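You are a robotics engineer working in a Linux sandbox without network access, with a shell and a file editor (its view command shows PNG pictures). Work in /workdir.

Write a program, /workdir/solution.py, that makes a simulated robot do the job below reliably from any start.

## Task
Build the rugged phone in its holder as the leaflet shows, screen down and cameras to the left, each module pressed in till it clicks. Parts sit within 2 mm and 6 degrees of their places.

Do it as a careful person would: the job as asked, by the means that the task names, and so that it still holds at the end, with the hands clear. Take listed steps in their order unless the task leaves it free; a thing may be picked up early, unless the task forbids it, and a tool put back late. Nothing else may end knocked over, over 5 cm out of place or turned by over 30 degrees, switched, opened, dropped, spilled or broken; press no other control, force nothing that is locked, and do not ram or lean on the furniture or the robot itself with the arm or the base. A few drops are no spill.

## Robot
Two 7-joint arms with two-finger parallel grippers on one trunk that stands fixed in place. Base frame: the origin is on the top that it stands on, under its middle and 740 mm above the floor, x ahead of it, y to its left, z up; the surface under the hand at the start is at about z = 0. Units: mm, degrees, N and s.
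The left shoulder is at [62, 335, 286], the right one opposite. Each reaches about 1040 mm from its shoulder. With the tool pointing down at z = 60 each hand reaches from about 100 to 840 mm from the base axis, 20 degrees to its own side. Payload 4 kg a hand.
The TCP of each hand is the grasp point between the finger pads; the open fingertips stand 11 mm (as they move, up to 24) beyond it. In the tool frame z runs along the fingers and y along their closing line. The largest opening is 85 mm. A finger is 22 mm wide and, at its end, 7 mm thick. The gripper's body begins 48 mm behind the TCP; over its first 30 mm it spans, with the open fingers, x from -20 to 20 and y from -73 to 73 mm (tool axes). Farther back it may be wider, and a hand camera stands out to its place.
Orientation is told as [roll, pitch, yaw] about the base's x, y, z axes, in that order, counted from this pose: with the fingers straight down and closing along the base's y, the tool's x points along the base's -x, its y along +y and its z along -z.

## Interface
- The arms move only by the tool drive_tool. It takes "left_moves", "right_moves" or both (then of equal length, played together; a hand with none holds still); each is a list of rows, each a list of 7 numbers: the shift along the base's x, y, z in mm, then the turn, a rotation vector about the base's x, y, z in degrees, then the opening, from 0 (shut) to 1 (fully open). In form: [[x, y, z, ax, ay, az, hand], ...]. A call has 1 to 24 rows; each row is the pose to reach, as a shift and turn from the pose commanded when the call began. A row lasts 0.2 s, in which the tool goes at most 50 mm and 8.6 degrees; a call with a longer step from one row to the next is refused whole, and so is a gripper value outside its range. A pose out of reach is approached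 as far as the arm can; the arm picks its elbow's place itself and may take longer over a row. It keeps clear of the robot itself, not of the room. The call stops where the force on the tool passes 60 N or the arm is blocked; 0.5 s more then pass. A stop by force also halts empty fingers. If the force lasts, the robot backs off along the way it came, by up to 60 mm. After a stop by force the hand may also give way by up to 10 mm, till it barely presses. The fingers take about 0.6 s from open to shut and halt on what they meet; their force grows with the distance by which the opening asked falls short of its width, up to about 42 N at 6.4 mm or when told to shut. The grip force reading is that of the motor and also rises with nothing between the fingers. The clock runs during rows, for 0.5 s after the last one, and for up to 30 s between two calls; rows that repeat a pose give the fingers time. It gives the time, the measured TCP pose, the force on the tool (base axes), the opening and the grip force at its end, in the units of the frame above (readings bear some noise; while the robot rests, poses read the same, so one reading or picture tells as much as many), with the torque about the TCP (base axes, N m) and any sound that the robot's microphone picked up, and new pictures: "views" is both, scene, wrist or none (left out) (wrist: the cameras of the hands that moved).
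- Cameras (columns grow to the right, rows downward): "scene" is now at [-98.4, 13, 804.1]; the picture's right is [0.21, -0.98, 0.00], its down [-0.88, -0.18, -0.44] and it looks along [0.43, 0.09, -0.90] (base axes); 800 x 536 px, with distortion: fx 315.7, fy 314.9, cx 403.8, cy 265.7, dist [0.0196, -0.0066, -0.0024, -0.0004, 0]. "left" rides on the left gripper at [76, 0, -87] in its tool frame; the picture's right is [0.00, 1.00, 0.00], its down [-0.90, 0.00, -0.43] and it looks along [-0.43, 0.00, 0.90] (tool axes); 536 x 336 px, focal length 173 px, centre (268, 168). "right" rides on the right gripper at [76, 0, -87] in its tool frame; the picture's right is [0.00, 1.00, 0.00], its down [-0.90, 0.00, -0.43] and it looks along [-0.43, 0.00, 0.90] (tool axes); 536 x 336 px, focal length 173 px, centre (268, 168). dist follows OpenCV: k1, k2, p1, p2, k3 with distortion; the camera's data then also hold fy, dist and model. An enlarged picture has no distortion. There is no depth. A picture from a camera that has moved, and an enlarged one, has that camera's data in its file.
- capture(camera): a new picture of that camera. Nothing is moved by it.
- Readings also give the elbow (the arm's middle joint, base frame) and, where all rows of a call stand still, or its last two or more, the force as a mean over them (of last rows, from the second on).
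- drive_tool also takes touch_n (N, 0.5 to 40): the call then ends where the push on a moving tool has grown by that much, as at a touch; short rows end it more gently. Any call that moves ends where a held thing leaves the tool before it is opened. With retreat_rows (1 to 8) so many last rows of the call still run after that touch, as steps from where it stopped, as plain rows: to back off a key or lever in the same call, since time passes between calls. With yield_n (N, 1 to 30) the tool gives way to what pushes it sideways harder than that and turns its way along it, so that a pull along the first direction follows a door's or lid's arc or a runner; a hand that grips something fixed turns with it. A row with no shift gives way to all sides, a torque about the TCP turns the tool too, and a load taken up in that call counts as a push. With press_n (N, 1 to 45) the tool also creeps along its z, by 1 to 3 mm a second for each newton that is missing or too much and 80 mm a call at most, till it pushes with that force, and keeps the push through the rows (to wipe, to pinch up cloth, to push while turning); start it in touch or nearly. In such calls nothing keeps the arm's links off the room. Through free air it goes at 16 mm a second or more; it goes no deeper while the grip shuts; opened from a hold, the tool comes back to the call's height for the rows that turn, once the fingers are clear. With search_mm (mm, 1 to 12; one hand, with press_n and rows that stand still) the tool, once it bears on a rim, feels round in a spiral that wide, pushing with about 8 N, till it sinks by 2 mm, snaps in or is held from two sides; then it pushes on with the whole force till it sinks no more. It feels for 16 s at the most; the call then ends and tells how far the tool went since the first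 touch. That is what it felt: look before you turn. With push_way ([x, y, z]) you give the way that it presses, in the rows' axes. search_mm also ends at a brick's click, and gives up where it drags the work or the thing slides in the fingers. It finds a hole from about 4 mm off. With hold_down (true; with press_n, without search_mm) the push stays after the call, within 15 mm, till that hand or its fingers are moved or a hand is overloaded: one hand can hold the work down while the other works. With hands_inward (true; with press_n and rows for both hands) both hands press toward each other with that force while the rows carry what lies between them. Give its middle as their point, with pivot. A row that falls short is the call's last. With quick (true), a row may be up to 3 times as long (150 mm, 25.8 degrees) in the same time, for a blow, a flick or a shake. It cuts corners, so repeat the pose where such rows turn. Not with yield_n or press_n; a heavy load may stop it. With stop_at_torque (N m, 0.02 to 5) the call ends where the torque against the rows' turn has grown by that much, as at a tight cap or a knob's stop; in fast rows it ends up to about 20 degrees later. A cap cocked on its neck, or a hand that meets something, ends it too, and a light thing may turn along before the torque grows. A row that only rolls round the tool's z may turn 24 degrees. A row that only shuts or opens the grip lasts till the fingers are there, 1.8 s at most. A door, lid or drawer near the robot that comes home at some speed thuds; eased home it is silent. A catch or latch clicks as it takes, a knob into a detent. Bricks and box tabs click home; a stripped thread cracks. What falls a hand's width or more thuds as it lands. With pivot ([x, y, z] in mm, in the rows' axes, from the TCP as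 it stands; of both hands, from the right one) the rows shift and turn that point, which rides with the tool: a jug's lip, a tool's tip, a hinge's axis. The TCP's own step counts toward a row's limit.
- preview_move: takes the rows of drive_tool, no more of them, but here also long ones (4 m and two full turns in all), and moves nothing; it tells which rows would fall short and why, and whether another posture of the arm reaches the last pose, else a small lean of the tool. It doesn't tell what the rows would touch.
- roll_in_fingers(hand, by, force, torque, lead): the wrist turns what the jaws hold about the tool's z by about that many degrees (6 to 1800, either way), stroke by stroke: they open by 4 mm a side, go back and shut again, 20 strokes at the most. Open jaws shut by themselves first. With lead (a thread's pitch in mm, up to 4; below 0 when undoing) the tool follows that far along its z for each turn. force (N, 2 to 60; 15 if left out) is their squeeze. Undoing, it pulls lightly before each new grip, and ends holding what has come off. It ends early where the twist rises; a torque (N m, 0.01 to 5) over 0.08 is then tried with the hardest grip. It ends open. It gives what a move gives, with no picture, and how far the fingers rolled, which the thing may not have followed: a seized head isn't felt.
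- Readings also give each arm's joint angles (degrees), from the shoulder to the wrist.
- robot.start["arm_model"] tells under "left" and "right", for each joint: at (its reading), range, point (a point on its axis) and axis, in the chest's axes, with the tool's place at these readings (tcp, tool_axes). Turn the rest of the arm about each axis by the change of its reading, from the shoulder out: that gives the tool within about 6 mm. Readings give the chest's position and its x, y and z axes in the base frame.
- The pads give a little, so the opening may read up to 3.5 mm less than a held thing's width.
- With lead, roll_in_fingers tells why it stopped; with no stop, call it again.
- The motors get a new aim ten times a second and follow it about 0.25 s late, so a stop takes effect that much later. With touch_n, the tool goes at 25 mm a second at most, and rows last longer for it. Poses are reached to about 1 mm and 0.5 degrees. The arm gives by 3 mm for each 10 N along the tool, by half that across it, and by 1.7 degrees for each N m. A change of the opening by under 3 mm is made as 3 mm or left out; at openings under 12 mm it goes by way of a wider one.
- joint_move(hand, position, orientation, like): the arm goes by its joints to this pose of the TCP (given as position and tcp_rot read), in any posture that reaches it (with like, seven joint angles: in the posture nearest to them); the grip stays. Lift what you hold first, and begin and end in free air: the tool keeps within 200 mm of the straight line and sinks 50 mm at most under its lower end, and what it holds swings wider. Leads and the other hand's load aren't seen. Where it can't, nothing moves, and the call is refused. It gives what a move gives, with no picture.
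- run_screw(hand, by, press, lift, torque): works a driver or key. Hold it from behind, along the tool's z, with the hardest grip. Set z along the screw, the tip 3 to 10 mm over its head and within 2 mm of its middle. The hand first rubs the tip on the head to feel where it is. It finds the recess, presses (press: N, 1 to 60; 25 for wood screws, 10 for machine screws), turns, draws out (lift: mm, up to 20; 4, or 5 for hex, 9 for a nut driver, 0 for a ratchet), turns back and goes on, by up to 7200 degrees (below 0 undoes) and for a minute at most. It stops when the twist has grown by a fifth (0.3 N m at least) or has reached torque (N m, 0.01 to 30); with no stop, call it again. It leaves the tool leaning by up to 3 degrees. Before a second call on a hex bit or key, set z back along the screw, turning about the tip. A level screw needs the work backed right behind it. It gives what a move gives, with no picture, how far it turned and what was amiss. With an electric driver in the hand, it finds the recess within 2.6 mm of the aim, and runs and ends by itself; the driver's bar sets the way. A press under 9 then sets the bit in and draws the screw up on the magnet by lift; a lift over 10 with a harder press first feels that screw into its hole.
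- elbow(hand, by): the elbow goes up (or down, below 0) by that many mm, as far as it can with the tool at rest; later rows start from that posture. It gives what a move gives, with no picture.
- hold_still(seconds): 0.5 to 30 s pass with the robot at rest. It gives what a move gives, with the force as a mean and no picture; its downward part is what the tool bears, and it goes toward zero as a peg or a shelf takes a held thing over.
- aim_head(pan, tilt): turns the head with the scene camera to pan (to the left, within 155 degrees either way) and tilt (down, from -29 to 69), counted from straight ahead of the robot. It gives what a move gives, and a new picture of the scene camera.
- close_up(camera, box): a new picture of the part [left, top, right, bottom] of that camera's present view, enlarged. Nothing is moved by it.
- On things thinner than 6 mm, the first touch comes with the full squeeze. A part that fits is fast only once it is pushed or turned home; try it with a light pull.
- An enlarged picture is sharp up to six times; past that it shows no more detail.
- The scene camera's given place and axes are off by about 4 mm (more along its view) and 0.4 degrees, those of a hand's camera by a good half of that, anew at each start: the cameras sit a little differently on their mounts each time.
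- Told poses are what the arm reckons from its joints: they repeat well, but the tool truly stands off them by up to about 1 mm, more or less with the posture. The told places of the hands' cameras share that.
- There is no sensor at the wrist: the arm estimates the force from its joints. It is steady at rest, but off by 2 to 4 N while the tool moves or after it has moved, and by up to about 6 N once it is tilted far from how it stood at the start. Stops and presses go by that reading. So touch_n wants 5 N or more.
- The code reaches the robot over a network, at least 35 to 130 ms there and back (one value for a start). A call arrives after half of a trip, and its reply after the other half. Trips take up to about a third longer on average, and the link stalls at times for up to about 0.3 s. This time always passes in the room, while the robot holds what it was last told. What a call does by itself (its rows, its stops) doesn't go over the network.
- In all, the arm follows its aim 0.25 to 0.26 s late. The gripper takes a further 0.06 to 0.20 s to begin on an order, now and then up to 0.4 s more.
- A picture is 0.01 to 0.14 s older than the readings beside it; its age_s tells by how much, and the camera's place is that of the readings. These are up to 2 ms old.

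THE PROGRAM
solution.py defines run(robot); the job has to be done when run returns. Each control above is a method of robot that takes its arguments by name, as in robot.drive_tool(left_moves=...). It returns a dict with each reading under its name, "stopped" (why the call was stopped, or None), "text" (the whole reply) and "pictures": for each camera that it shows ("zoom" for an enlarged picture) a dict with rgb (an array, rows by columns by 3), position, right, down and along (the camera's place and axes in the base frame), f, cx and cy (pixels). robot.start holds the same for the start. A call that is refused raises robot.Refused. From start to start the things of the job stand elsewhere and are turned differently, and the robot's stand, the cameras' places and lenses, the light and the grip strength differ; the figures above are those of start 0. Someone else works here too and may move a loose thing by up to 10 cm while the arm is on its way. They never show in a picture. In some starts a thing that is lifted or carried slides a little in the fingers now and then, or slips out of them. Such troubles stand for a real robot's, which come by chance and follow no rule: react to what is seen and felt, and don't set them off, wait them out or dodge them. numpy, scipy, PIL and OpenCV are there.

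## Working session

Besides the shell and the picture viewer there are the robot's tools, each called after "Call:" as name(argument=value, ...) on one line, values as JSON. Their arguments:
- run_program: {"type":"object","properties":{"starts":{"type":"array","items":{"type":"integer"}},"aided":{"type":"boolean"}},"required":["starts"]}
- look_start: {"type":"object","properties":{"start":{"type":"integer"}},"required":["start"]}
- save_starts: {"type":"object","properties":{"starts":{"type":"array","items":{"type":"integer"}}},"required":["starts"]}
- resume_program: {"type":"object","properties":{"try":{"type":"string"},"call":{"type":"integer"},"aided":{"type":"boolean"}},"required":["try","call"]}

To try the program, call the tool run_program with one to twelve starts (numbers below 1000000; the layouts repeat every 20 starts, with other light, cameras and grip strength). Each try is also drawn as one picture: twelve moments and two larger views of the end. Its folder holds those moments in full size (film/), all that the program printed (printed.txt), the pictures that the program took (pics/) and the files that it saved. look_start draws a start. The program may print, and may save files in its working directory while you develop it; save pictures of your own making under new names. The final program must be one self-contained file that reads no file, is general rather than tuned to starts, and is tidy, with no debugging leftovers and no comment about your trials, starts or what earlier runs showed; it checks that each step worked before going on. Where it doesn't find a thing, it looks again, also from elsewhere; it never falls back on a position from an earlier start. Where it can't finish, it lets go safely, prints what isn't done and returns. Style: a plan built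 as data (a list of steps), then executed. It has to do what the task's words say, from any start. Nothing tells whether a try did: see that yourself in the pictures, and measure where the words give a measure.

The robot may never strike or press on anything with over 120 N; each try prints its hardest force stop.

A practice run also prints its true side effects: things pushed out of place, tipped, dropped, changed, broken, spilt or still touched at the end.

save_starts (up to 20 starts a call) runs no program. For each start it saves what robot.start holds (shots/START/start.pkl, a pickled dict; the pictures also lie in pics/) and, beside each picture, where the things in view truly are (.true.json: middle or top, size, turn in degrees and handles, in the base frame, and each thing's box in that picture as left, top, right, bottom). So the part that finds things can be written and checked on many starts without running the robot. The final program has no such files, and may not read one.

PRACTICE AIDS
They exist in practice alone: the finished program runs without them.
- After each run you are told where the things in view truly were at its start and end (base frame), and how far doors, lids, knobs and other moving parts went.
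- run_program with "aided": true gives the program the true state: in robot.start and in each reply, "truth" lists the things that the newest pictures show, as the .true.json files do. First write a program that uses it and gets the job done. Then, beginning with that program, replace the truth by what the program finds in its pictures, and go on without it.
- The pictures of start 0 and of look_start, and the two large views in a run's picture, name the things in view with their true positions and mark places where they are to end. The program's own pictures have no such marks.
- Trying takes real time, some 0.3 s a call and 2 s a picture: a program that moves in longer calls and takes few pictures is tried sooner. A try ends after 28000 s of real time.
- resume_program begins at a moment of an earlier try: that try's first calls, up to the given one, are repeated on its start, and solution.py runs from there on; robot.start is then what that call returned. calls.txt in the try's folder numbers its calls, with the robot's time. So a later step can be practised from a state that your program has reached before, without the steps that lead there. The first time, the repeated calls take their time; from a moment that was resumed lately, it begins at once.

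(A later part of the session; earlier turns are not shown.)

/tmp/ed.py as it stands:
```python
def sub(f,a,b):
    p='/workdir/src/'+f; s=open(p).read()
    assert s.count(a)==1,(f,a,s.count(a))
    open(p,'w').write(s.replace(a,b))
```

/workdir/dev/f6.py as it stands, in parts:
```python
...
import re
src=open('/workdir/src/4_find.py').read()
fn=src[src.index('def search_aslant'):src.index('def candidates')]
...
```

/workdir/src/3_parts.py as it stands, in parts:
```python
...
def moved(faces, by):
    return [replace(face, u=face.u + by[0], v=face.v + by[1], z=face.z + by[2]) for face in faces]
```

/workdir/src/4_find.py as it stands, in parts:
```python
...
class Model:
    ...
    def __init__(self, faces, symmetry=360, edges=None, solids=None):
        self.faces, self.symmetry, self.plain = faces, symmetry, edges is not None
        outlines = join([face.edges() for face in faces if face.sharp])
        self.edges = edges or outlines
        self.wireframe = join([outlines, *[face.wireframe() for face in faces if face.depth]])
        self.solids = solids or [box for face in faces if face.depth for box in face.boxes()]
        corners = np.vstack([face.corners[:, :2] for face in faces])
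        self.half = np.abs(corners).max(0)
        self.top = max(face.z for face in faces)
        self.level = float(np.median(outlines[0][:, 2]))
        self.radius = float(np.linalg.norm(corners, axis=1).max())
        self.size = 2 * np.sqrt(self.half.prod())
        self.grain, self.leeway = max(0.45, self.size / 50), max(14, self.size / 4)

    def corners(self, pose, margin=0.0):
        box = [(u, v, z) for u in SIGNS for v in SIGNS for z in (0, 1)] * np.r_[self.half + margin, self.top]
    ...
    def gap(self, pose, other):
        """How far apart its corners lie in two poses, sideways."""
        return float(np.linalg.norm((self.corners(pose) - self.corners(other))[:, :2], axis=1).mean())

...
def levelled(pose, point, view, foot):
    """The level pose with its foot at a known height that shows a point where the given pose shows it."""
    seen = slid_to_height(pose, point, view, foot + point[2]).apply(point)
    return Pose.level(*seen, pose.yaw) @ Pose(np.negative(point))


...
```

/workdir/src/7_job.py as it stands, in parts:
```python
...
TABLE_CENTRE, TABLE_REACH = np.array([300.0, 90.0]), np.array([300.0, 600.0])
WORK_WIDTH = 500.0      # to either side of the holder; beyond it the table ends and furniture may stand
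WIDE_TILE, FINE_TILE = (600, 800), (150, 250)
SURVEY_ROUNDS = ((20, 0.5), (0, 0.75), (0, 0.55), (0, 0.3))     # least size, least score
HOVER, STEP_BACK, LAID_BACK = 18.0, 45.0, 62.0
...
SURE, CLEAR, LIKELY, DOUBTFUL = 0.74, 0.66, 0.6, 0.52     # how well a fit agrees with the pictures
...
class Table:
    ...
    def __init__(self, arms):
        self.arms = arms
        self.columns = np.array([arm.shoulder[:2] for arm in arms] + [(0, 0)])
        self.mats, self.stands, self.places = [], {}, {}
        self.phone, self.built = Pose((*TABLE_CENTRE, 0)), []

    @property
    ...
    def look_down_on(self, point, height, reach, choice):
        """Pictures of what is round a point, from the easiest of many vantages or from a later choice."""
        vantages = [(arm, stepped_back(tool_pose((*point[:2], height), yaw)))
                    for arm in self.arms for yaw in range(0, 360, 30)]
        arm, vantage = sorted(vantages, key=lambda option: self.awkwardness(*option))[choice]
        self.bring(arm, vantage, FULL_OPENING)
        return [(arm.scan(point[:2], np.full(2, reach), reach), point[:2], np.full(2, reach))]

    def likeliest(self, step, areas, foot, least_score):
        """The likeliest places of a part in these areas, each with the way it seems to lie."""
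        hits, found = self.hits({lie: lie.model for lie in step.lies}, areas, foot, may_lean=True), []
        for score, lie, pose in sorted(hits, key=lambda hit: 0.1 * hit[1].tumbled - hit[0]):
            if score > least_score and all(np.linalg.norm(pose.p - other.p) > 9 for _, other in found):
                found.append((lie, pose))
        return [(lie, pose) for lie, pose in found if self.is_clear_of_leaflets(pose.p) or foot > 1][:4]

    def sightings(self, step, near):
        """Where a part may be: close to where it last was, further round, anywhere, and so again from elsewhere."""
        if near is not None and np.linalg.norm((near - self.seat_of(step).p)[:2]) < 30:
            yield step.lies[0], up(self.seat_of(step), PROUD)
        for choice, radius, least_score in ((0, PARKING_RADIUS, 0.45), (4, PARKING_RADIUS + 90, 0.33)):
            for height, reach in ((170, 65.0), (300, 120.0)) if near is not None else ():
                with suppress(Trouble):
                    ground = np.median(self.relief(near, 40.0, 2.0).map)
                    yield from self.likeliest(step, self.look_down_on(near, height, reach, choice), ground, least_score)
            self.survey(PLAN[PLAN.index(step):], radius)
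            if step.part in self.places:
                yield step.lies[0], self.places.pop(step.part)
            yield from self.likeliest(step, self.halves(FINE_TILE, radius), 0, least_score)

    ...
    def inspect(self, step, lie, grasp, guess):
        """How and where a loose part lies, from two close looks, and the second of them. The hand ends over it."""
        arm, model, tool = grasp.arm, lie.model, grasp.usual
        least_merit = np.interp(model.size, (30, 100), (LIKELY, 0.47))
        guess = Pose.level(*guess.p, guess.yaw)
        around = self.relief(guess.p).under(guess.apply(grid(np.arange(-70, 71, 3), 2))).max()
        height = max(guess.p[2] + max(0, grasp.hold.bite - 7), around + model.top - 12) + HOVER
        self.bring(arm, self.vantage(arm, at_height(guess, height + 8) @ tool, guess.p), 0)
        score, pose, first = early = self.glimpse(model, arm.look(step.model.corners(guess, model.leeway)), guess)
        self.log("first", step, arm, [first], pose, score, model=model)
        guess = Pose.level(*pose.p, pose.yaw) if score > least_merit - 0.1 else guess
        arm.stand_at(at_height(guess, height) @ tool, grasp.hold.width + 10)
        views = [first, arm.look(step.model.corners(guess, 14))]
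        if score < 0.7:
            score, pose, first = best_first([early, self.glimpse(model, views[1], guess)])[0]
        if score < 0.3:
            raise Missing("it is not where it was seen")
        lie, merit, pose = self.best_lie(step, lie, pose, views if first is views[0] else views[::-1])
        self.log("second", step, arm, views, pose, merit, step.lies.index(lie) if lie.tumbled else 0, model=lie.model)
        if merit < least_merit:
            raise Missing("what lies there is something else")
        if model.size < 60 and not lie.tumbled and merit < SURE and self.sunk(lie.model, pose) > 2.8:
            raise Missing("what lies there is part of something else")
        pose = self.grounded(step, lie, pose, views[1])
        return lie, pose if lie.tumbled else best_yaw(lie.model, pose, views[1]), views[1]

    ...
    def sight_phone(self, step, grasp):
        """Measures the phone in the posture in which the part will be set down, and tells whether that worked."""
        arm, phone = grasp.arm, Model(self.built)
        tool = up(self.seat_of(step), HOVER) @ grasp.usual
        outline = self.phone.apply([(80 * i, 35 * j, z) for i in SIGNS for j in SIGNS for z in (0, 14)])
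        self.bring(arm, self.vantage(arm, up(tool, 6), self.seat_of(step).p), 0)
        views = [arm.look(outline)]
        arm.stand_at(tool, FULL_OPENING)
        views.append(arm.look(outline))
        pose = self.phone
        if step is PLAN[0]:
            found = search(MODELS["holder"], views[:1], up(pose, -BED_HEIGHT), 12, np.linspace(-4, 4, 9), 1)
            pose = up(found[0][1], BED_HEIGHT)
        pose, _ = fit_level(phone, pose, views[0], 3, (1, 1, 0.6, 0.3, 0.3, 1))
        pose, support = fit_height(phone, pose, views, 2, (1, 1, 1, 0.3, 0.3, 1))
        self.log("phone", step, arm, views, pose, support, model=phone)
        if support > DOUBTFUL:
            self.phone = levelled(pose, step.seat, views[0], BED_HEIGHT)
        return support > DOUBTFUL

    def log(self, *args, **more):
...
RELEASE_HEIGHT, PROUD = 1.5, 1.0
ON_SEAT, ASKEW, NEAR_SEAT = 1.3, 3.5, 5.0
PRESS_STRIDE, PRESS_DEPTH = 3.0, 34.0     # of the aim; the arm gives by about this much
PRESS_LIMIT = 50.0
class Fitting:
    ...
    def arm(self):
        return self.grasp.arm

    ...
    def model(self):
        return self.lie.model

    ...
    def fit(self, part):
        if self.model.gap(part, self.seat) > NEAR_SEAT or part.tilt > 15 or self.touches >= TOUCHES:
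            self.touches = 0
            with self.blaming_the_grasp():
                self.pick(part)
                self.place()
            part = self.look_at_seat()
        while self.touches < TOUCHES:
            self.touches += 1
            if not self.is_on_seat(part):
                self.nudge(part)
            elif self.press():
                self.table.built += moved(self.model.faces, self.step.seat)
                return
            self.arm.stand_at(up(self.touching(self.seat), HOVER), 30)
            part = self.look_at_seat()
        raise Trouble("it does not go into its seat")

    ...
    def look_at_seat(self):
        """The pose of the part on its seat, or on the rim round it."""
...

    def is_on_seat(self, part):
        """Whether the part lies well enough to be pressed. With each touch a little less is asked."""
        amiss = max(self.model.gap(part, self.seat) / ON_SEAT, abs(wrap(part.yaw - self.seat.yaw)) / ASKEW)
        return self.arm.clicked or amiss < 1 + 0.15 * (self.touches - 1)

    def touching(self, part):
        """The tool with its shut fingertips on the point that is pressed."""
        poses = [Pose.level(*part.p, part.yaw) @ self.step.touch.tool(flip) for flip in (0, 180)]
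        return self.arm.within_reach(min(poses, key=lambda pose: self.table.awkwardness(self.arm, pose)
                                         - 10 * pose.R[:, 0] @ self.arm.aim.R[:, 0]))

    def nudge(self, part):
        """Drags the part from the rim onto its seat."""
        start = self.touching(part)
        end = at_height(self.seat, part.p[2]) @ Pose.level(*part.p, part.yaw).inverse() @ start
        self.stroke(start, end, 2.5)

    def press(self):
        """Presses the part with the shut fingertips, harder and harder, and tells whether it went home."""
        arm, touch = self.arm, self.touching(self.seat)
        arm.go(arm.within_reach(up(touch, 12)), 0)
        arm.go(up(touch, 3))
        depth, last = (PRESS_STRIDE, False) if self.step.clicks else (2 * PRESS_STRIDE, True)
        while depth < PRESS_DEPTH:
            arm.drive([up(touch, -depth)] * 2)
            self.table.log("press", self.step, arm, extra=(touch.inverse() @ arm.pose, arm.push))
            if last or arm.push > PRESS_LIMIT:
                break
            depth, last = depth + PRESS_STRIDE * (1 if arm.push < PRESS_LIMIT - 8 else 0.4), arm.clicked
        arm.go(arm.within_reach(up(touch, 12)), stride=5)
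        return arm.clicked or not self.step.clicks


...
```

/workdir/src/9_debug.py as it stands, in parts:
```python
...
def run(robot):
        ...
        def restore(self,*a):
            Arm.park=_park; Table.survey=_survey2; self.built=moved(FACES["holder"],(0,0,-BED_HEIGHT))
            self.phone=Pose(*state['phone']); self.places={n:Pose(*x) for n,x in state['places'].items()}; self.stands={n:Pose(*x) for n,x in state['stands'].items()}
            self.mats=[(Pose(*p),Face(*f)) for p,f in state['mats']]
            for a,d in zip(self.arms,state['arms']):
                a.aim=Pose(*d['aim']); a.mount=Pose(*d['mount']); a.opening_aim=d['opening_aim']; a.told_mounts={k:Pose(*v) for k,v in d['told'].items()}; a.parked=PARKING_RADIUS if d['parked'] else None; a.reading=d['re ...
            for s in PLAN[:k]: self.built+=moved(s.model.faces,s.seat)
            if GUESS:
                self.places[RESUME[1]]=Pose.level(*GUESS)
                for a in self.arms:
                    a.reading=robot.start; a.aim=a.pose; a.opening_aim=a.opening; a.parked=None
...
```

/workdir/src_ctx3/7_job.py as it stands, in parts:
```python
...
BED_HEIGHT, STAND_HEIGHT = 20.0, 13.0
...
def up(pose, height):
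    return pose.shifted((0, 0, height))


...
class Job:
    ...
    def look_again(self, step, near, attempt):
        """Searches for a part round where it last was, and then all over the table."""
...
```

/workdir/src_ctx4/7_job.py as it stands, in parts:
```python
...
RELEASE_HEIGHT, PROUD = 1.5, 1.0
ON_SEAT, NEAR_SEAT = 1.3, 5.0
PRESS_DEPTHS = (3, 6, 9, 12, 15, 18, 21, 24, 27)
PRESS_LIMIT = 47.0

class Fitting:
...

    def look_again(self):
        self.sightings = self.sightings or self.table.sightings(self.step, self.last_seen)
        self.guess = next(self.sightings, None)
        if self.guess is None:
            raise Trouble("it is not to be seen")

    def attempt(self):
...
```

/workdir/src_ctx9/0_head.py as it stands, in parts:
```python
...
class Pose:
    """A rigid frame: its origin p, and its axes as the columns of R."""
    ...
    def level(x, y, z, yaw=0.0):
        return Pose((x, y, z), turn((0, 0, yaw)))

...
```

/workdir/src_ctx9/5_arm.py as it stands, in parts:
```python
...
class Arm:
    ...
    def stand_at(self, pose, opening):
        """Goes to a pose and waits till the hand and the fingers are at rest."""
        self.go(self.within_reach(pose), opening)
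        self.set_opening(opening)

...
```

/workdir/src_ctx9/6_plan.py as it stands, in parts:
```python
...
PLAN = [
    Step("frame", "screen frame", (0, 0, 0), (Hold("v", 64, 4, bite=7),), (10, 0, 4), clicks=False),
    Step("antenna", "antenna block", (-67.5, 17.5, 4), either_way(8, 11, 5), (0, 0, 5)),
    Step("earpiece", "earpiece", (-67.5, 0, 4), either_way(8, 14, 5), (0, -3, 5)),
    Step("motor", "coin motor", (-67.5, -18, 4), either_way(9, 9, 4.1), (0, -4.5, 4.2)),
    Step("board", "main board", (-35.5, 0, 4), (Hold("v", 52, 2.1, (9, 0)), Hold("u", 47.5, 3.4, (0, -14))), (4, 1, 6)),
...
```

```bash
cd /workdir && for r in 046 048 051; do for d in runs/${r}_*; do echo "$(basename $d) $(grep -m1 'frame phone' $d/log.txt | sed 's/.*(\(.*\)) s=/\1 s/') | $(grep 'frame seated' $d/log.txt | tail -1| sed 's/.* t\([0-9.]*\)) /t\1 /') | $(grep 'frame press' $d/log.txt | tail -1|cut -c12-) | $(grep -m1 'antenna phone' $d/log.txt| sed 's/.*(\(.*\)) s=/\1 s/')"; done; done
```

```text
046_start64 374.0 29.6 20.39 y-90.1 t0.1 s1.00   | t0.3 s=0.98 [-0.76 0.03 0.00 | 0.2 -0.2 -0.0]  |  [-0.1 -0.6] -0.1:15  | 373.9 30.0 20.62 y-90.1 t0.1 s0.98  
046_start65 372.2 -20.7 19.72 y-90.2 t0.5 s0.88   | t0.8 s=0.98 [-1.12 0.13 0.00 | 0.0 -0.8 0.0]  |  [-0.1 -0.5] -0.9:15  | 372.7 -19.7 20.42 y-89.9 t0.3 s0.98  
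046_start66 372.4 -20.2 19.89 y-90.0 t0.4 s1.00   | t0.2 s=0.98 [0.07 -0.14 0.00 | -0.0 -0.2 0.1]  |  [-0.0 0.0] 0.3:13  | 372.1 -20.5 20.21 y-89.8 t0.2 s0.99  
046_start67 372.7 180.4 19.51 y-90.1 t0.0 s0.89   | t0.4 s=0.99 [0.11 -0.12 0.00 | 0.1 0.4 0.1]  |  [0.2 -0.2] 0.3:12  | 372.7 179.7 20.36 y-90.0 t0.2 s0.99  
046_start68 372.4 -19.7 19.58 y-90.0 t0.4 s1.00   | t0.1 s=0.97 [0.07 0.41 0.00 | -0.1 0.1 -0.0]  |  [0.6 0.5] 0.3:12  | 372.8 -19.7 20.40 y-90.1 t0.3 s0.99  
046_start69 277.1 -33.1 19.99 y-45.0 t0.4 s1.00   | t0.4 s=0.99 [0.11 0.32 0.00 | -0.2 -0.4 -0.1]  |  [0.8 -0.1] 0.0:12  | 278.2 -31.8 20.30 y-44.8 t0.2 s0.99  
046_start70 373.2 -19.6 20.24 y-90.0 t0.4 s1.00   | t0.3 s=0.99 [0.28 -0.04 0.00 | -0.0 -0.3 -0.3]  |  [0.7 -0.1] 0.2:11  | 373.3 -20.3 20.47 y-90.1 t0.2 s0.98  
046_start71 372.4 -20.1 19.70 y-90.0 t0.1 s1.00   | t0.2 s=0.98 [-0.13 0.27 0.00 | -0.1 -0.1 -0.2]  |  [0.5 -0.2] 0.4:10  | 373.4 -19.5 20.28 y-90.4 t0.2 s0.99  
046_start72 323.6 129.3 19.57 y-90.0 t0.0 s0.98   | t0.1 s=0.98 [-0.42 0.10 0.00 | 0.1 0.1 -0.0]  |  [0.6 0.2] 0.6:12  | 323.5 130.2 20.25 y-90.2 t0.3 s0.99  
046_start73  |  |  | 
046_start74 373.5 179.9 20.42 y-90.0 t0.1 s0.92   | t0.2 s=0.97 [0.22 -0.26 0.00 | 0.1 0.2 -0.2]  |  [0.3 0.3] -0.3:9  | 372.8 180.2 20.12 y-90.3 t0.0 s0.99  
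046_start75 373.5 30.2 19.86 y-90.1 t0.2 s0.89   | t0.2 s=0.97 [0.79 -0.04 0.00 | -0.0 0.2 0.1]  |  [0.5 0.3] 0.2:14  | 373.4 29.9 20.61 y-89.9 t0.3 s0.97  
048_start76 373.2 29.8 19.89 y-90.0 t0.2 s1.00   | t0.2 s=0.99 [-0.42 0.10 0.00 | 0.1 -0.1 -0.1]  |  [0.7 0.0] 0.4:12  | 373.0 29.4 20.21 y-90.1 t0.1 s0.98  
048_start77 373.5 130.5 19.91 y-90.0 t0.3 s0.89   | t0.9 s=0.97 [1.13 -0.15 0.00 | 0.0 0.9 0.1]  |  [0.8 0.6] -0.7:13  | 372.9 130.1 20.43 y-90.0 t0.1 s0.99  
048_start78 373.1 180.0 19.64 y-89.8 t0.2 s0.90   | t0.2 s=0.98 [-0.11 0.02 0.00 | -0.0 0.2 0.3]  |  [0.1 0.0] 0.4:10  | 373.3 180.3 20.49 y-89.9 t0.1 s0.99  
048_start79 373.4 -19.9 20.13 y-90.0 t0.6 s1.00   | t0.1 s=0.97 [0.53 0.13 0.00 | 0.1 0.1 -0.1]  |  [0.8 0.3] 0.2:14  | 373.1 -20.1 20.16 y-90.0 t0.2 s0.99  
048_start80 373.0 -20.1 19.76 y-90.0 t0.3 s1.00   | t0.1 s=0.97 [0.04 -0.01 0.00 | -0.1 0.1 -0.1]  |  [-0.1 0.3] 0.3:12  | 372.9 -20.2 20.06 y-90.1 t0.1 s1.00  
048_start81 373.3 179.3 19.48 y-89.9 t0.0 s0.93   | t0.1 s=0.96 [0.29 -0.14 0.00 | 0.1 0.1 -0.0]  |  [0.8 0.5] 0.5:10  | 372.8 179.6 20.37 y-90.1 t0.1 s0.99  
048_start82 374.0 -20.2 20.07 y-89.9 t0.4 s1.00   | t0.3 s=0.99 [-0.14 -0.09 0.00 | -0.0 -0.3 -0.2]  |  [0.4 -0.5] 0.3:13  | 374.0 -20.4 20.73 y-90.1 t0.1 s0.99  
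048_start83 323.2 179.9 19.95 y-90.0 t0.0 s0.93   | t0.2 s=0.97 [0.56 0.32 0.00 | 0.1 0.2 0.0]  |  [1.0 0.4] 0.1:10  | 323.7 180.1 21.23 y-90.0 t0.1 s0.96  
048_start84 373.3 29.9 19.86 y-90.0 t0.1 s1.00   | t0.2 s=0.98 [-0.54 0.22 0.00 | 0.0 -0.2 -0.1]  |  [0.3 -0.7] -0.1:15  | 373.6 30.2 20.61 y-90.1 t0.3 s0.98  
048_start85 373.4 -20.0 19.74 y-90.0 t0.3 s1.00   | t0.2 s=0.98 [0.03 -0.20 0.00 | -0.1 -0.2 0.0]  |  [0.5 -0.2] 0.4:10  | 372.6 -20.6 20.42 y-90.0 t0.2 s0.96  
048_start86 372.8 -19.7 19.80 y-90.0 t0.2 s1.00   | t0.1 s=0.98 [0.19 0.10 0.00 | -0.0 -0.1 -0.0]  |  [-0.3 -0.1] 0.3:10  | 373.1 -20.0 20.21 y-90.1 t0.1 s1.00  
048_start87 373.5 180.1 19.98 y-90.0 t0.1 s0.99   | t0.2 s=0.98 [0.12 0.35 0.00 | 0.1 0.2 0.0]  |  [0.4 0.7] 0.1:9  | 373.7 180.3 20.63 y-90.1 t0.2 s0.98  
051_start88 372.8 -20.2 19.84 y-90.1 t0.2 s1.00   | t0.2 s=0.97 [0.30 0.33 0.00 | 0.0 0.2 -0.1]  |  [0.5 -0.0] 0.2:12  | 372.9 -20.2 21.02 y-90.1 t0.1 s0.99  
051_start89 277.4 -33.0 19.50 y-45.0 t0.3 s1.00   | t0.4 s=0.99 [0.28 0.05 0.00 | 0.0 -0.4 -0.1]  |  [0.2 -0.2] 0.4:12  | 278.1 -33.2 19.83 y-45.0 t0.3 s0.96  
051_start90 373.4 -20.2 20.12 y-89.9 t0.5 s1.00   | t0.3 s=0.99 [0.48 -0.14 0.00 | 0.0 -0.3 -0.2]  |  [0.4 -0.3] -0.1:13  | 373.4 -20.7 20.68 y-90.1 t0.3 s0.99  
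051_start91 372.3 -20.4 19.85 y-90.0 t0.1 s0.99   | t0.2 s=0.97 [-0.38 0.18 0.00 | -0.0 -0.2 -0.1]  |  [0.7 -0.6] 0.4:11  | 373.4 -20.0 20.14 y-90.0 t0.0 s0.99  
051_start92 323.3 130.7 19.83 y-90.1 t0.1 s0.90   | t1.0 s=0.99 [0.67 -0.16 0.00 | -0.1 1.0 0.1]  |  [0.4 0.2] -0.1:12  | 323.4 130.1 20.39 y-90.0 t0.1 s0.99  
051_start93 373.0 -20.1 19.88 y-90.0 t0.1 s1.00   | t0.8 s=0.99 [-0.51 0.23 0.00 | 0.0 -0.8 0.1]  |  [0.2 -0.3] 0.1:11  | 373.3 -19.6 20.61 y-90.0 t0.2 s0.98  
051_start94 372.8 180.9 20.27 y-90.0 t0.0 s0.89   | t0.3 s=0.98 [0.19 0.05 0.00 | -0.1 0.2 0.1]  |  [0.6 0.4] -0.5:11  | 372.7 180.3 19.97 y-90.0 t0.0 s0.99  
051_start95 373.2 30.1 19.83 y-90.1 t0.2 s0.90   | t0.2 s=0.98 [0.15 -0.32 0.00 | -0.1 0.1 0.0]  |  [0.2 0.1] 0.1:13  | 372.6 30.6 20.53 y-89.9 t0.2 s0.96  
051_start96 372.5 30.4 19.76 y-90.0 t0.3 s1.00   | t0.2 s=0.99 [0.46 -0.32 0.00 | -0.0 -0.2 -0.2]  |  [-0.3 0.0] 0.7:12  | 372.8 30.1 19.75 y-90.2 t0.3 s0.98  
051_start97 373.5 130.2 19.56 y-89.9 t0.8 s0.99   | t0.1 s=0.97 [0.45 0.10 0.00 | 0.0 0.1 -0.0]  |  [0.2 0.2] 0.4:13  | 373.0 130.1 20.20 y-90.0 t0.1 s0.99  
051_start98 372.7 179.8 19.80 y-90.0 t0.0 s0.94   | t0.2 s=0.99 [-0.17 -0.06 0.00 | 0.0 0.2 -0.0]  |  [0.8 0.0] 0.1:10  | 373.3 179.8 20.63 y-90.3 t0.1 s0.98  
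051_start99 372.8 -20.1 19.67 y-90.1 t0.4 s1.00   | t0.2 s=0.99 [-0.13 0.34 0.00 | -0.0 0.2 -0.0]  |  [0.2 -0.0] 0.3:14  | 373.6 -19.6 20.13 y-89.9 t0.1 s0.99  
```

```bash
cd /workdir && for d in runs/054_*; do echo $d; sed -n '/^== cover/,$p' $d/log.txt | grep "HITS\|DROP\|second\|survey" | cut -c1-190; done
```

```text
runs/054_start0
538 cover second r (459.1 -107.4 -0.28 y-91.0 t0.3) s=0.73 0 
DROP cover 9 17 [414.30 -81.27 40.40 | t180.0] phone uv [61. 42. 20.]
HITS 6 [(0, 429, -97, 2, -98, 0, 0.5), (0, 425, -112, 25, 84, 28, 0.39), (0, 428, -88, 26, 82, 28, 0.33)]
609 cover second r (423.6 -95.5 13.00 y-96.9 t24.3) s=0.65 0 
DROP cover 9 12 [376.60 -42.62 41.72 | t173.9] phone uv [22.  4. 22.]
644 cover second r (392.8 -52.6 21.64 y-98.8 t19.6) s=0.61 0 
DROP cover 3 9 [392.82 -52.40 45.69 | t160.5] phone uv [32. 20. 26.]
HITS 7 [(0, 417, -51, 2, -98, 0, 0.44), (0, 415, -42, 23, -99, 28, 0.37), (0, 412, -61, 25, -94, 28, 0.37)]
HITS 8 [(0, 416, -52, 2, -98, 0, 0.45)]
survey 882 phone [372.51 -20.38 20.00 | 0.0 0.0 -89.9] 2 1 {'cover': (414, -47, -98)}
780 cover second r (410.4 -52.0 14.26 y-98.3 t28.4) s=0.62 0 
runs/054_start11
434 cover second r (468.8 -34.6 0.81 y-90.8 t0.1) s=0.68 0 
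DROP cover 9 13 [400.94 -35.53 40.40 | t180.0] phone uv [15. 27. 20.]
HITS 5 [(0, 424, -36, 2, -101, 0, 0.41)]
HITS 6 [(0, 425, -39, 2, -98, 0, 0.45), (0, 420, -48, 26, -96, 28, 0.38)]
547 cover second r (424.2 -39.9 13.31 y-99.0 t6.7) s=0.50 0 
614 cover second l (419.5 -39.8 15.66 y-98.8 t29.0) s=0.68 0 
DROP cover 8 9 [373.07 -20.24 40.40 | t180.0] phone uv [ 0.  0. 20.]
HITS 7 [(0, 420, -26, 11, -96, 28, 0.45)]
HITS 8 [(0, 424, -27, 2, -96, 0, 0.42)]
survey 855 phone [373.07 -20.24 20.00 | t180.0] 2 1 {'cover': (421, -24, -96)}
738 cover second l (418.6 -27.7 15.62 y-96.3 t29.0) s=0.63 0 
DROP cover 6 9 [390.28 -23.94 42.03 | t168.4] phone uv [ 4. 17. 22.]
HITS 10 [(0, 424, -24, 11, -88, 28, 0.44), (0, 421, -34, 26, -82, 28, 0.3)]
HITS 11 [(0, 428, -26, 2, -91, 0, 0.4)]
survey 1071 phone [372.92 -20.31 20.00 | 0.0 0.0 -90.0] 2 1 {'cover': (427, -22, -88)}
895 cover second l (424.4 -26.7 13.39 y-88.0 t19.0) s=0.50 0 
runs/054_start12
524 cover second l (415.7 126.5 -0.09 y-91.6 t0.1) s=0.74 0 
DROP cover 6 13 [391.82 126.08 36.17 | t179.9] phone uv [ 4. 69. 16.]
HITS 9 [(0, 418, 125, 2, -88, 0, 0.51), (0, 414, 132, 25, 84, 28, 0.45), (0, 414, 116, 23, 100, 28, 0.43)]
600 cover second l (415.7 125.4 0.72 y-89.6 t0.4) s=0.71 0 
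DROP cover 9 12 [344.67 125.33 40.40 | -0.0 -0.0 -89.9] phone uv [ 5. 22. 20.]
HITS 10 [(0, 367, 127, 12, -91, 28, 0.46), (0, 366, 108, 23, -87, 28, 0.3)]
691 cover second l (370.3 126.0 11.96 y-91.8 t4.5) s=0.45 0 
HITS 11 [(0, 372, 126, 2, -93, 0, 0.41), (0, 368, 113, 25, 90, 28, 0.32)]
survey 884 phone [322.74 130.28 20.00 | 0.0 0.0 -89.9] 2 1 {'cover': (370, 126, -93)}
772 cover second r (365.1 127.4 16.75 y-92.6 t29.3) s=0.44 0 
HITS 13 [(0, 367, 125, 14, -92, 28, 0.44), (0, 370, 125, 2, -93, 0, 0.42)]
HITS 14 [(0, 364, 129, 11, -93, 28, 0.41)]
865 cover second l (364.9 127.6 16.02 y-92.6 t29.2) s=0.61 0 
DROP cover 7 9 [330.91 131.57 41.13 | t174.2] phone uv [-1.  9. 21.]
902 cover second l (353.9 126.5 10.04 y-101.8 t9.2) s=0.31 0 
HITS 15 [(0, 356, 138, 13, -98, 0, 0.37), (0, 356, 126, 2, 80, 0, 0.35), (0, 356, 146, 27, 81, 28, 0.31)]
HITS 16 [(0, 356, 139, 13, -98, 0, 0.39), (0, 356, 141, 27, -101, 28, 0.37), (0, 356, 124, 26, 84, 28, 0.35)]
survey 1219 phone [322.31 130.14 20.00 | 0.0 0.0 -89.9] 2 1 {'cover': (356, 138, -98)}
1013 cover second l (351.5 139.0 21.31 y-98.8 t24.0) s=0.64 0 
1064 cover second r (326.0 129.8 26.15 y-91.1 t0.4) s=0.67 0 
runs/054_start16
702 cover second r (474.5 -4.2 -0.18 y101.1 t0.4) s=0.72 0 
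DROP cover 22 27 [387.82 15.14 40.40 | t180.0] phone uv [14. 14. 20.]
HITS 8 [(0, 404, 4, 16, -132, 28, 0.37), (0, 397, 6, 26, -127, 0, 0.36), (0, 383, -17, 22, 57, 28, 0.34)]
HITS 9 [(0, 400, 7, 26, -127, 0, 0.37), (0, 390, -6, 24, 53, 28, 0.34)]
survey 915 phone [373.34 29.34 20.00 | 0.0 0.0 -89.8] 2 1 {'cover': (398, 19, -130)}
830 cover second r (397.3 7.7 27.03 y-128.3 t12.0) s=0.58 0 
DROP cover 3 10 [393.44 10.57 41.24 | t169.8] phone uv [19. 20. 21.]
HITS 11 [(0, 400, 8, 26, -127, 0, 0.35), (0, 383, -11, 20, 51, 28, 0.32)]
HITS 12 [(0, 400, 8, 26, -127, 0, 0.35), (0, 391, -4, 22, 53, 28, 0.33)]
survey 1127 phone [373.34 29.34 20.00 | 0.0 0.0 -89.8] 2 1 {'cover': (398, 23, -130)}
975 cover second r (398.2 11.4 26.61 y-128.1 t11.1) s=0.59 0 
DROP cover 6 10 [385.18 23.88 40.70 | t175.2] phone uv [ 5. 12. 21.]
1031 cover second l (397.1 15.9 25.55 y-115.7 t10.7) s=0.63 0 
runs/054_start3
785 cover second l (429.4 211.7 0.05 y-95.8 t0.1) s=0.73 0 
DROP cover 7 14 [383.62 206.59 38.98 | t179.9] phone uv [-26.  61.  19.]
HITS 7 [(0, 409, 203, 2, -96, 0, 0.61), (0, 407, 213, 25, 78, 28, 0.48), (0, 405, 194, 26, 90, 28, 0.47)]
861 cover second l (406.2 204.1 4.38 y-95.6 t6.4) s=0.76 0 
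DROP cover 7 13 [371.73 202.45 37.54 | t176.0] phone uv [-22.  49.  18.]
HITS 8 [(0, 400, 203, 2, -91, 0, 0.54), (0, 396, 210, 27, 84, 28, 0.44), (0, 397, 194, 27, 92, 28, 0.4), (0, 398, 195, 1, 67, 28, 0.32)]
948 cover second l (395.8 203.0 4.59 y-91.1 t8.0) s=0.77 0 
DROP cover 4 12 [396.02 202.94 30.49 | t172.0] phone uv [-22.  74.  10.]
HITS 9 [(0, 408, 200, 2, -93, 0, 0.59), (0, 407, 209, 25, 81, 28, 0.48), (0, 406, 189, 25, 89, 28, 0.47)]
1028 cover second l (404.4 200.1 4.93 y-95.5 t6.7) s=0.76 0 
runs/054_start9
637 cover second l (350.8 34.2 0.56 y-54.8 t0.1) s=0.75 0 
DROP cover 5 13 [333.20 19.80 35.40 | 0.0 -0.0 -52.6] phone uv [ 8. 77. 15.]
HITS 10 [(0, 348, 34, 2, -54, 0, 0.6), (0, 345, 39, 25, 123, 28, 0.5), (0, 352, 26, 24, 126, 28, 0.48), (0, 345, 31, 2, -56, 0, 0.46)]
714 cover second l (349.1 32.1 0.82 y-55.7 t0.2) s=0.75 0 
DROP cover 9 14 [308.28 -4.91 40.40 | -0.0 -0.0 -49.8] phone uv [ 8. 42. 20.]
HITS 11 [(0, 326, 6, 2, -51, 0, 0.4), (0, 329, -5, 22, -46, 28, 0.35)]
HITS 12 [(0, 326, 6, 2, -52, 0, 0.42), (0, 322, 7, 26, -56, 28, 0.35), (0, 430, -81, 2, -150, 0, 0.31)]
survey 1009 phone [273.05 -29.19 20.00 | 0.0 0.0 -45.0] 2 1 {'cover': (20, -518, 96)}
846 cover second r (23.3 -535.3 10.10 y110.4 t40.3) s=0.27 0 
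HITS 14 [(0, 325, -4, 26, -51, 28, 0.52), (0, -16, -472, 2, -82, 0, 0.5), (0, 30, -516, 2, -176, 0, 0.48), (0, 62, -451, 2, 135, 0, 0.48)]
892 cover second r (322.2 3.1 13.63 y-52.0 t24.5) s=0.66 0 
DROP cover 4 10 [314.81 -4.36 35.67 | -19.1 9.1 -50.2] phone uv [11. 47. 16.]
HITS 15 [(0, 322, 6, 2, -49, 0, 0.38), (0, 326, -6, 26, -41, 28, 0.33)]
HITS 16 [(0, 323, 2, 13, -46, 0, 0.39), (0, 319, 5, 26, -49, 28, 0.33), (0, 438, -81, 2, -150, 0, 0.32), (0, 374, 38, 37, -46, 0, 0.31)]
survey 1242 phone [273.59 -29.84 20.00 | 0.0 0.0 -45.0] 2 1 {'cover': (18, -470, 96)}
HITS 18 [(0, -19, -474, 2, -82, 0, 0.5), (0, 30, -516, 2, 4, 0, 0.49), (0, 62, -451, 2, 135, 0, 0.48), (0, 325, 2, 2, -44, 0, 0.47)]
1052 cover second r (-25.4 -466.5 -15.61 y-83.5 t14.0) s=0.22 0 
1095 cover second r (41.9 -522.5 11.65 y6.2 t12.3) s=0.25 0 
1132 cover second r (43.3 -457.8 -0.39 y137.5 t7.7) s=0.36 0 
1152 cover second r (319.3 1.3 14.94 y-46.6 t25.6) s=0.65 0 
1298 cover second r (273.7 -29.3 28.40 y-47.1 t2.0) s=0.63 0 
1393 cover second r (275.1 -32.6 28.45 y-47.8 t1.2) s=0.70 0 
1425 cover second r (275.3 -32.4 28.66 y-48.1 t1.2) s=0.70 0 
1449 cover second r (281.7 -32.6 7.97 y-49.2 t4.6) s=0.35 0 
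1475 cover second r (274.9 -32.0 28.24 y-48.0 t1.4) s=0.75 0 
1494 cover second r (274.6 -31.8 28.28 y-48.0 t1.6) s=0.75 0 
```

```bash
cd /workdir/dev && python - <<'E'
from ed import sub
sub('4_find.py','''        self.grain, self.leeway = max(0.45, self.size / 50), max(14, self.size / 4)
''','''        self.grain, self.leeway = max(0.45, self.size / 50), max(14, self.size / 4)
        self.vividness = np.interp(self.size, (30, 100), (1, 0.78))     # large parts have few marks to match
''')
sub('7_job.py','''        least_merit = np.interp(model.size, (30, 100), (LIKELY, 0.47))
        guess = Pose.level(*guess.p, guess.yaw)
''','''        least_merit, guess = LIKELY * model.vividness, Pose.level(*guess.p, guess.yaw)
''')
sub('7_job.py','''                    yield from self.likeliest(step, self.look_down_on(near, height, reach, choice), ground, least_score)
''','''                    areas = self.look_down_on(near, height, reach, choice)
                    yield from self.likeliest(step, areas, ground, least_score * step.model.vividness)
''')
sub('7_job.py','''        self.phone, self.built = Pose((*TABLE_CENTRE, 0)), []
''','''        self.holder, self.phone, self.built = None, Pose((*TABLE_CENTRE, 0)), []
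''')
sub('7_job.py','''        if step is PLAN[0]:
''','''        if self.holder is None:
''')
sub('7_job.py','''        if support > DOUBTFUL:
            self.phone = levelled(pose, step.seat, views[0], BED_HEIGHT)
        return support > DOUBTFUL
''','''        pose = levelled(pose, step.seat, views[0], BED_HEIGHT)
        if support < DOUBTFUL or phone.gap(pose, self.holder or pose) > HOLDER_PLAY:
            return False
        self.holder, self.phone = self.holder or pose, pose
        return True
''')
sub('7_job.py','''WIDE_TILE, FINE_TILE =''','''HOLDER_PLAY = 3.0       # how far the phone may seem to lie from where the holder was first measured
WIDE_TILE, FINE_TILE =''')
sub('7_job.py','''            self.touches += 1
            if not self.is_on_seat(part):
                self.nudge(part)
            elif self.press():
                self.table.built += moved(self.model.faces, self.step.seat)
                return
            self.arm.stand_at(up(self.touching(self.seat), HOVER), 30)
            part = self.look_at_seat()
''','''            self.touches += 1
            if not self.is_on_seat(part):
                self.nudge(part)
            elif self.press():
                self.table.built += moved(self.model.faces, self.step.seat)
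                return
            part = self.look_again()
''')
sub('7_job.py','''    def is_on_seat(self, part):
''','''    def look_again(self):
        self.arm.stand_at(up(self.touching(self.seat), HOVER), 30)
        return self.look_at_seat()

    def is_on_seat(self, part):
''')
sub('7_job.py','''        """Presses the part with the shut fingertips, harder and harder, and tells whether it went home."""
''','''        """Presses the part harder and harder, and tells whether it clicked or, if it has no catch, lies flat."""
''')
sub('7_job.py','''        return arm.clicked or not self.step.clicks
''','''        return arm.clicked if self.step.clicks else self.look_again().tilt < FLAT
''')
sub('7_job.py','''ON_SEAT, ASKEW, NEAR_SEAT = 1.3, 3.5, 5.0
''','''ON_SEAT, NEAR_SEAT = 1.3, 5.0
FLAT, ASKEW = 0.9, 3.5
''')
sub('9_debug.py','''self.phone=Pose(*state['phone']);''','''self.phone=Pose(*state['phone']); self.holder=self.phone if k else None;''')
E
cd .. && ./mk.sh
```

```text
(no output)
```

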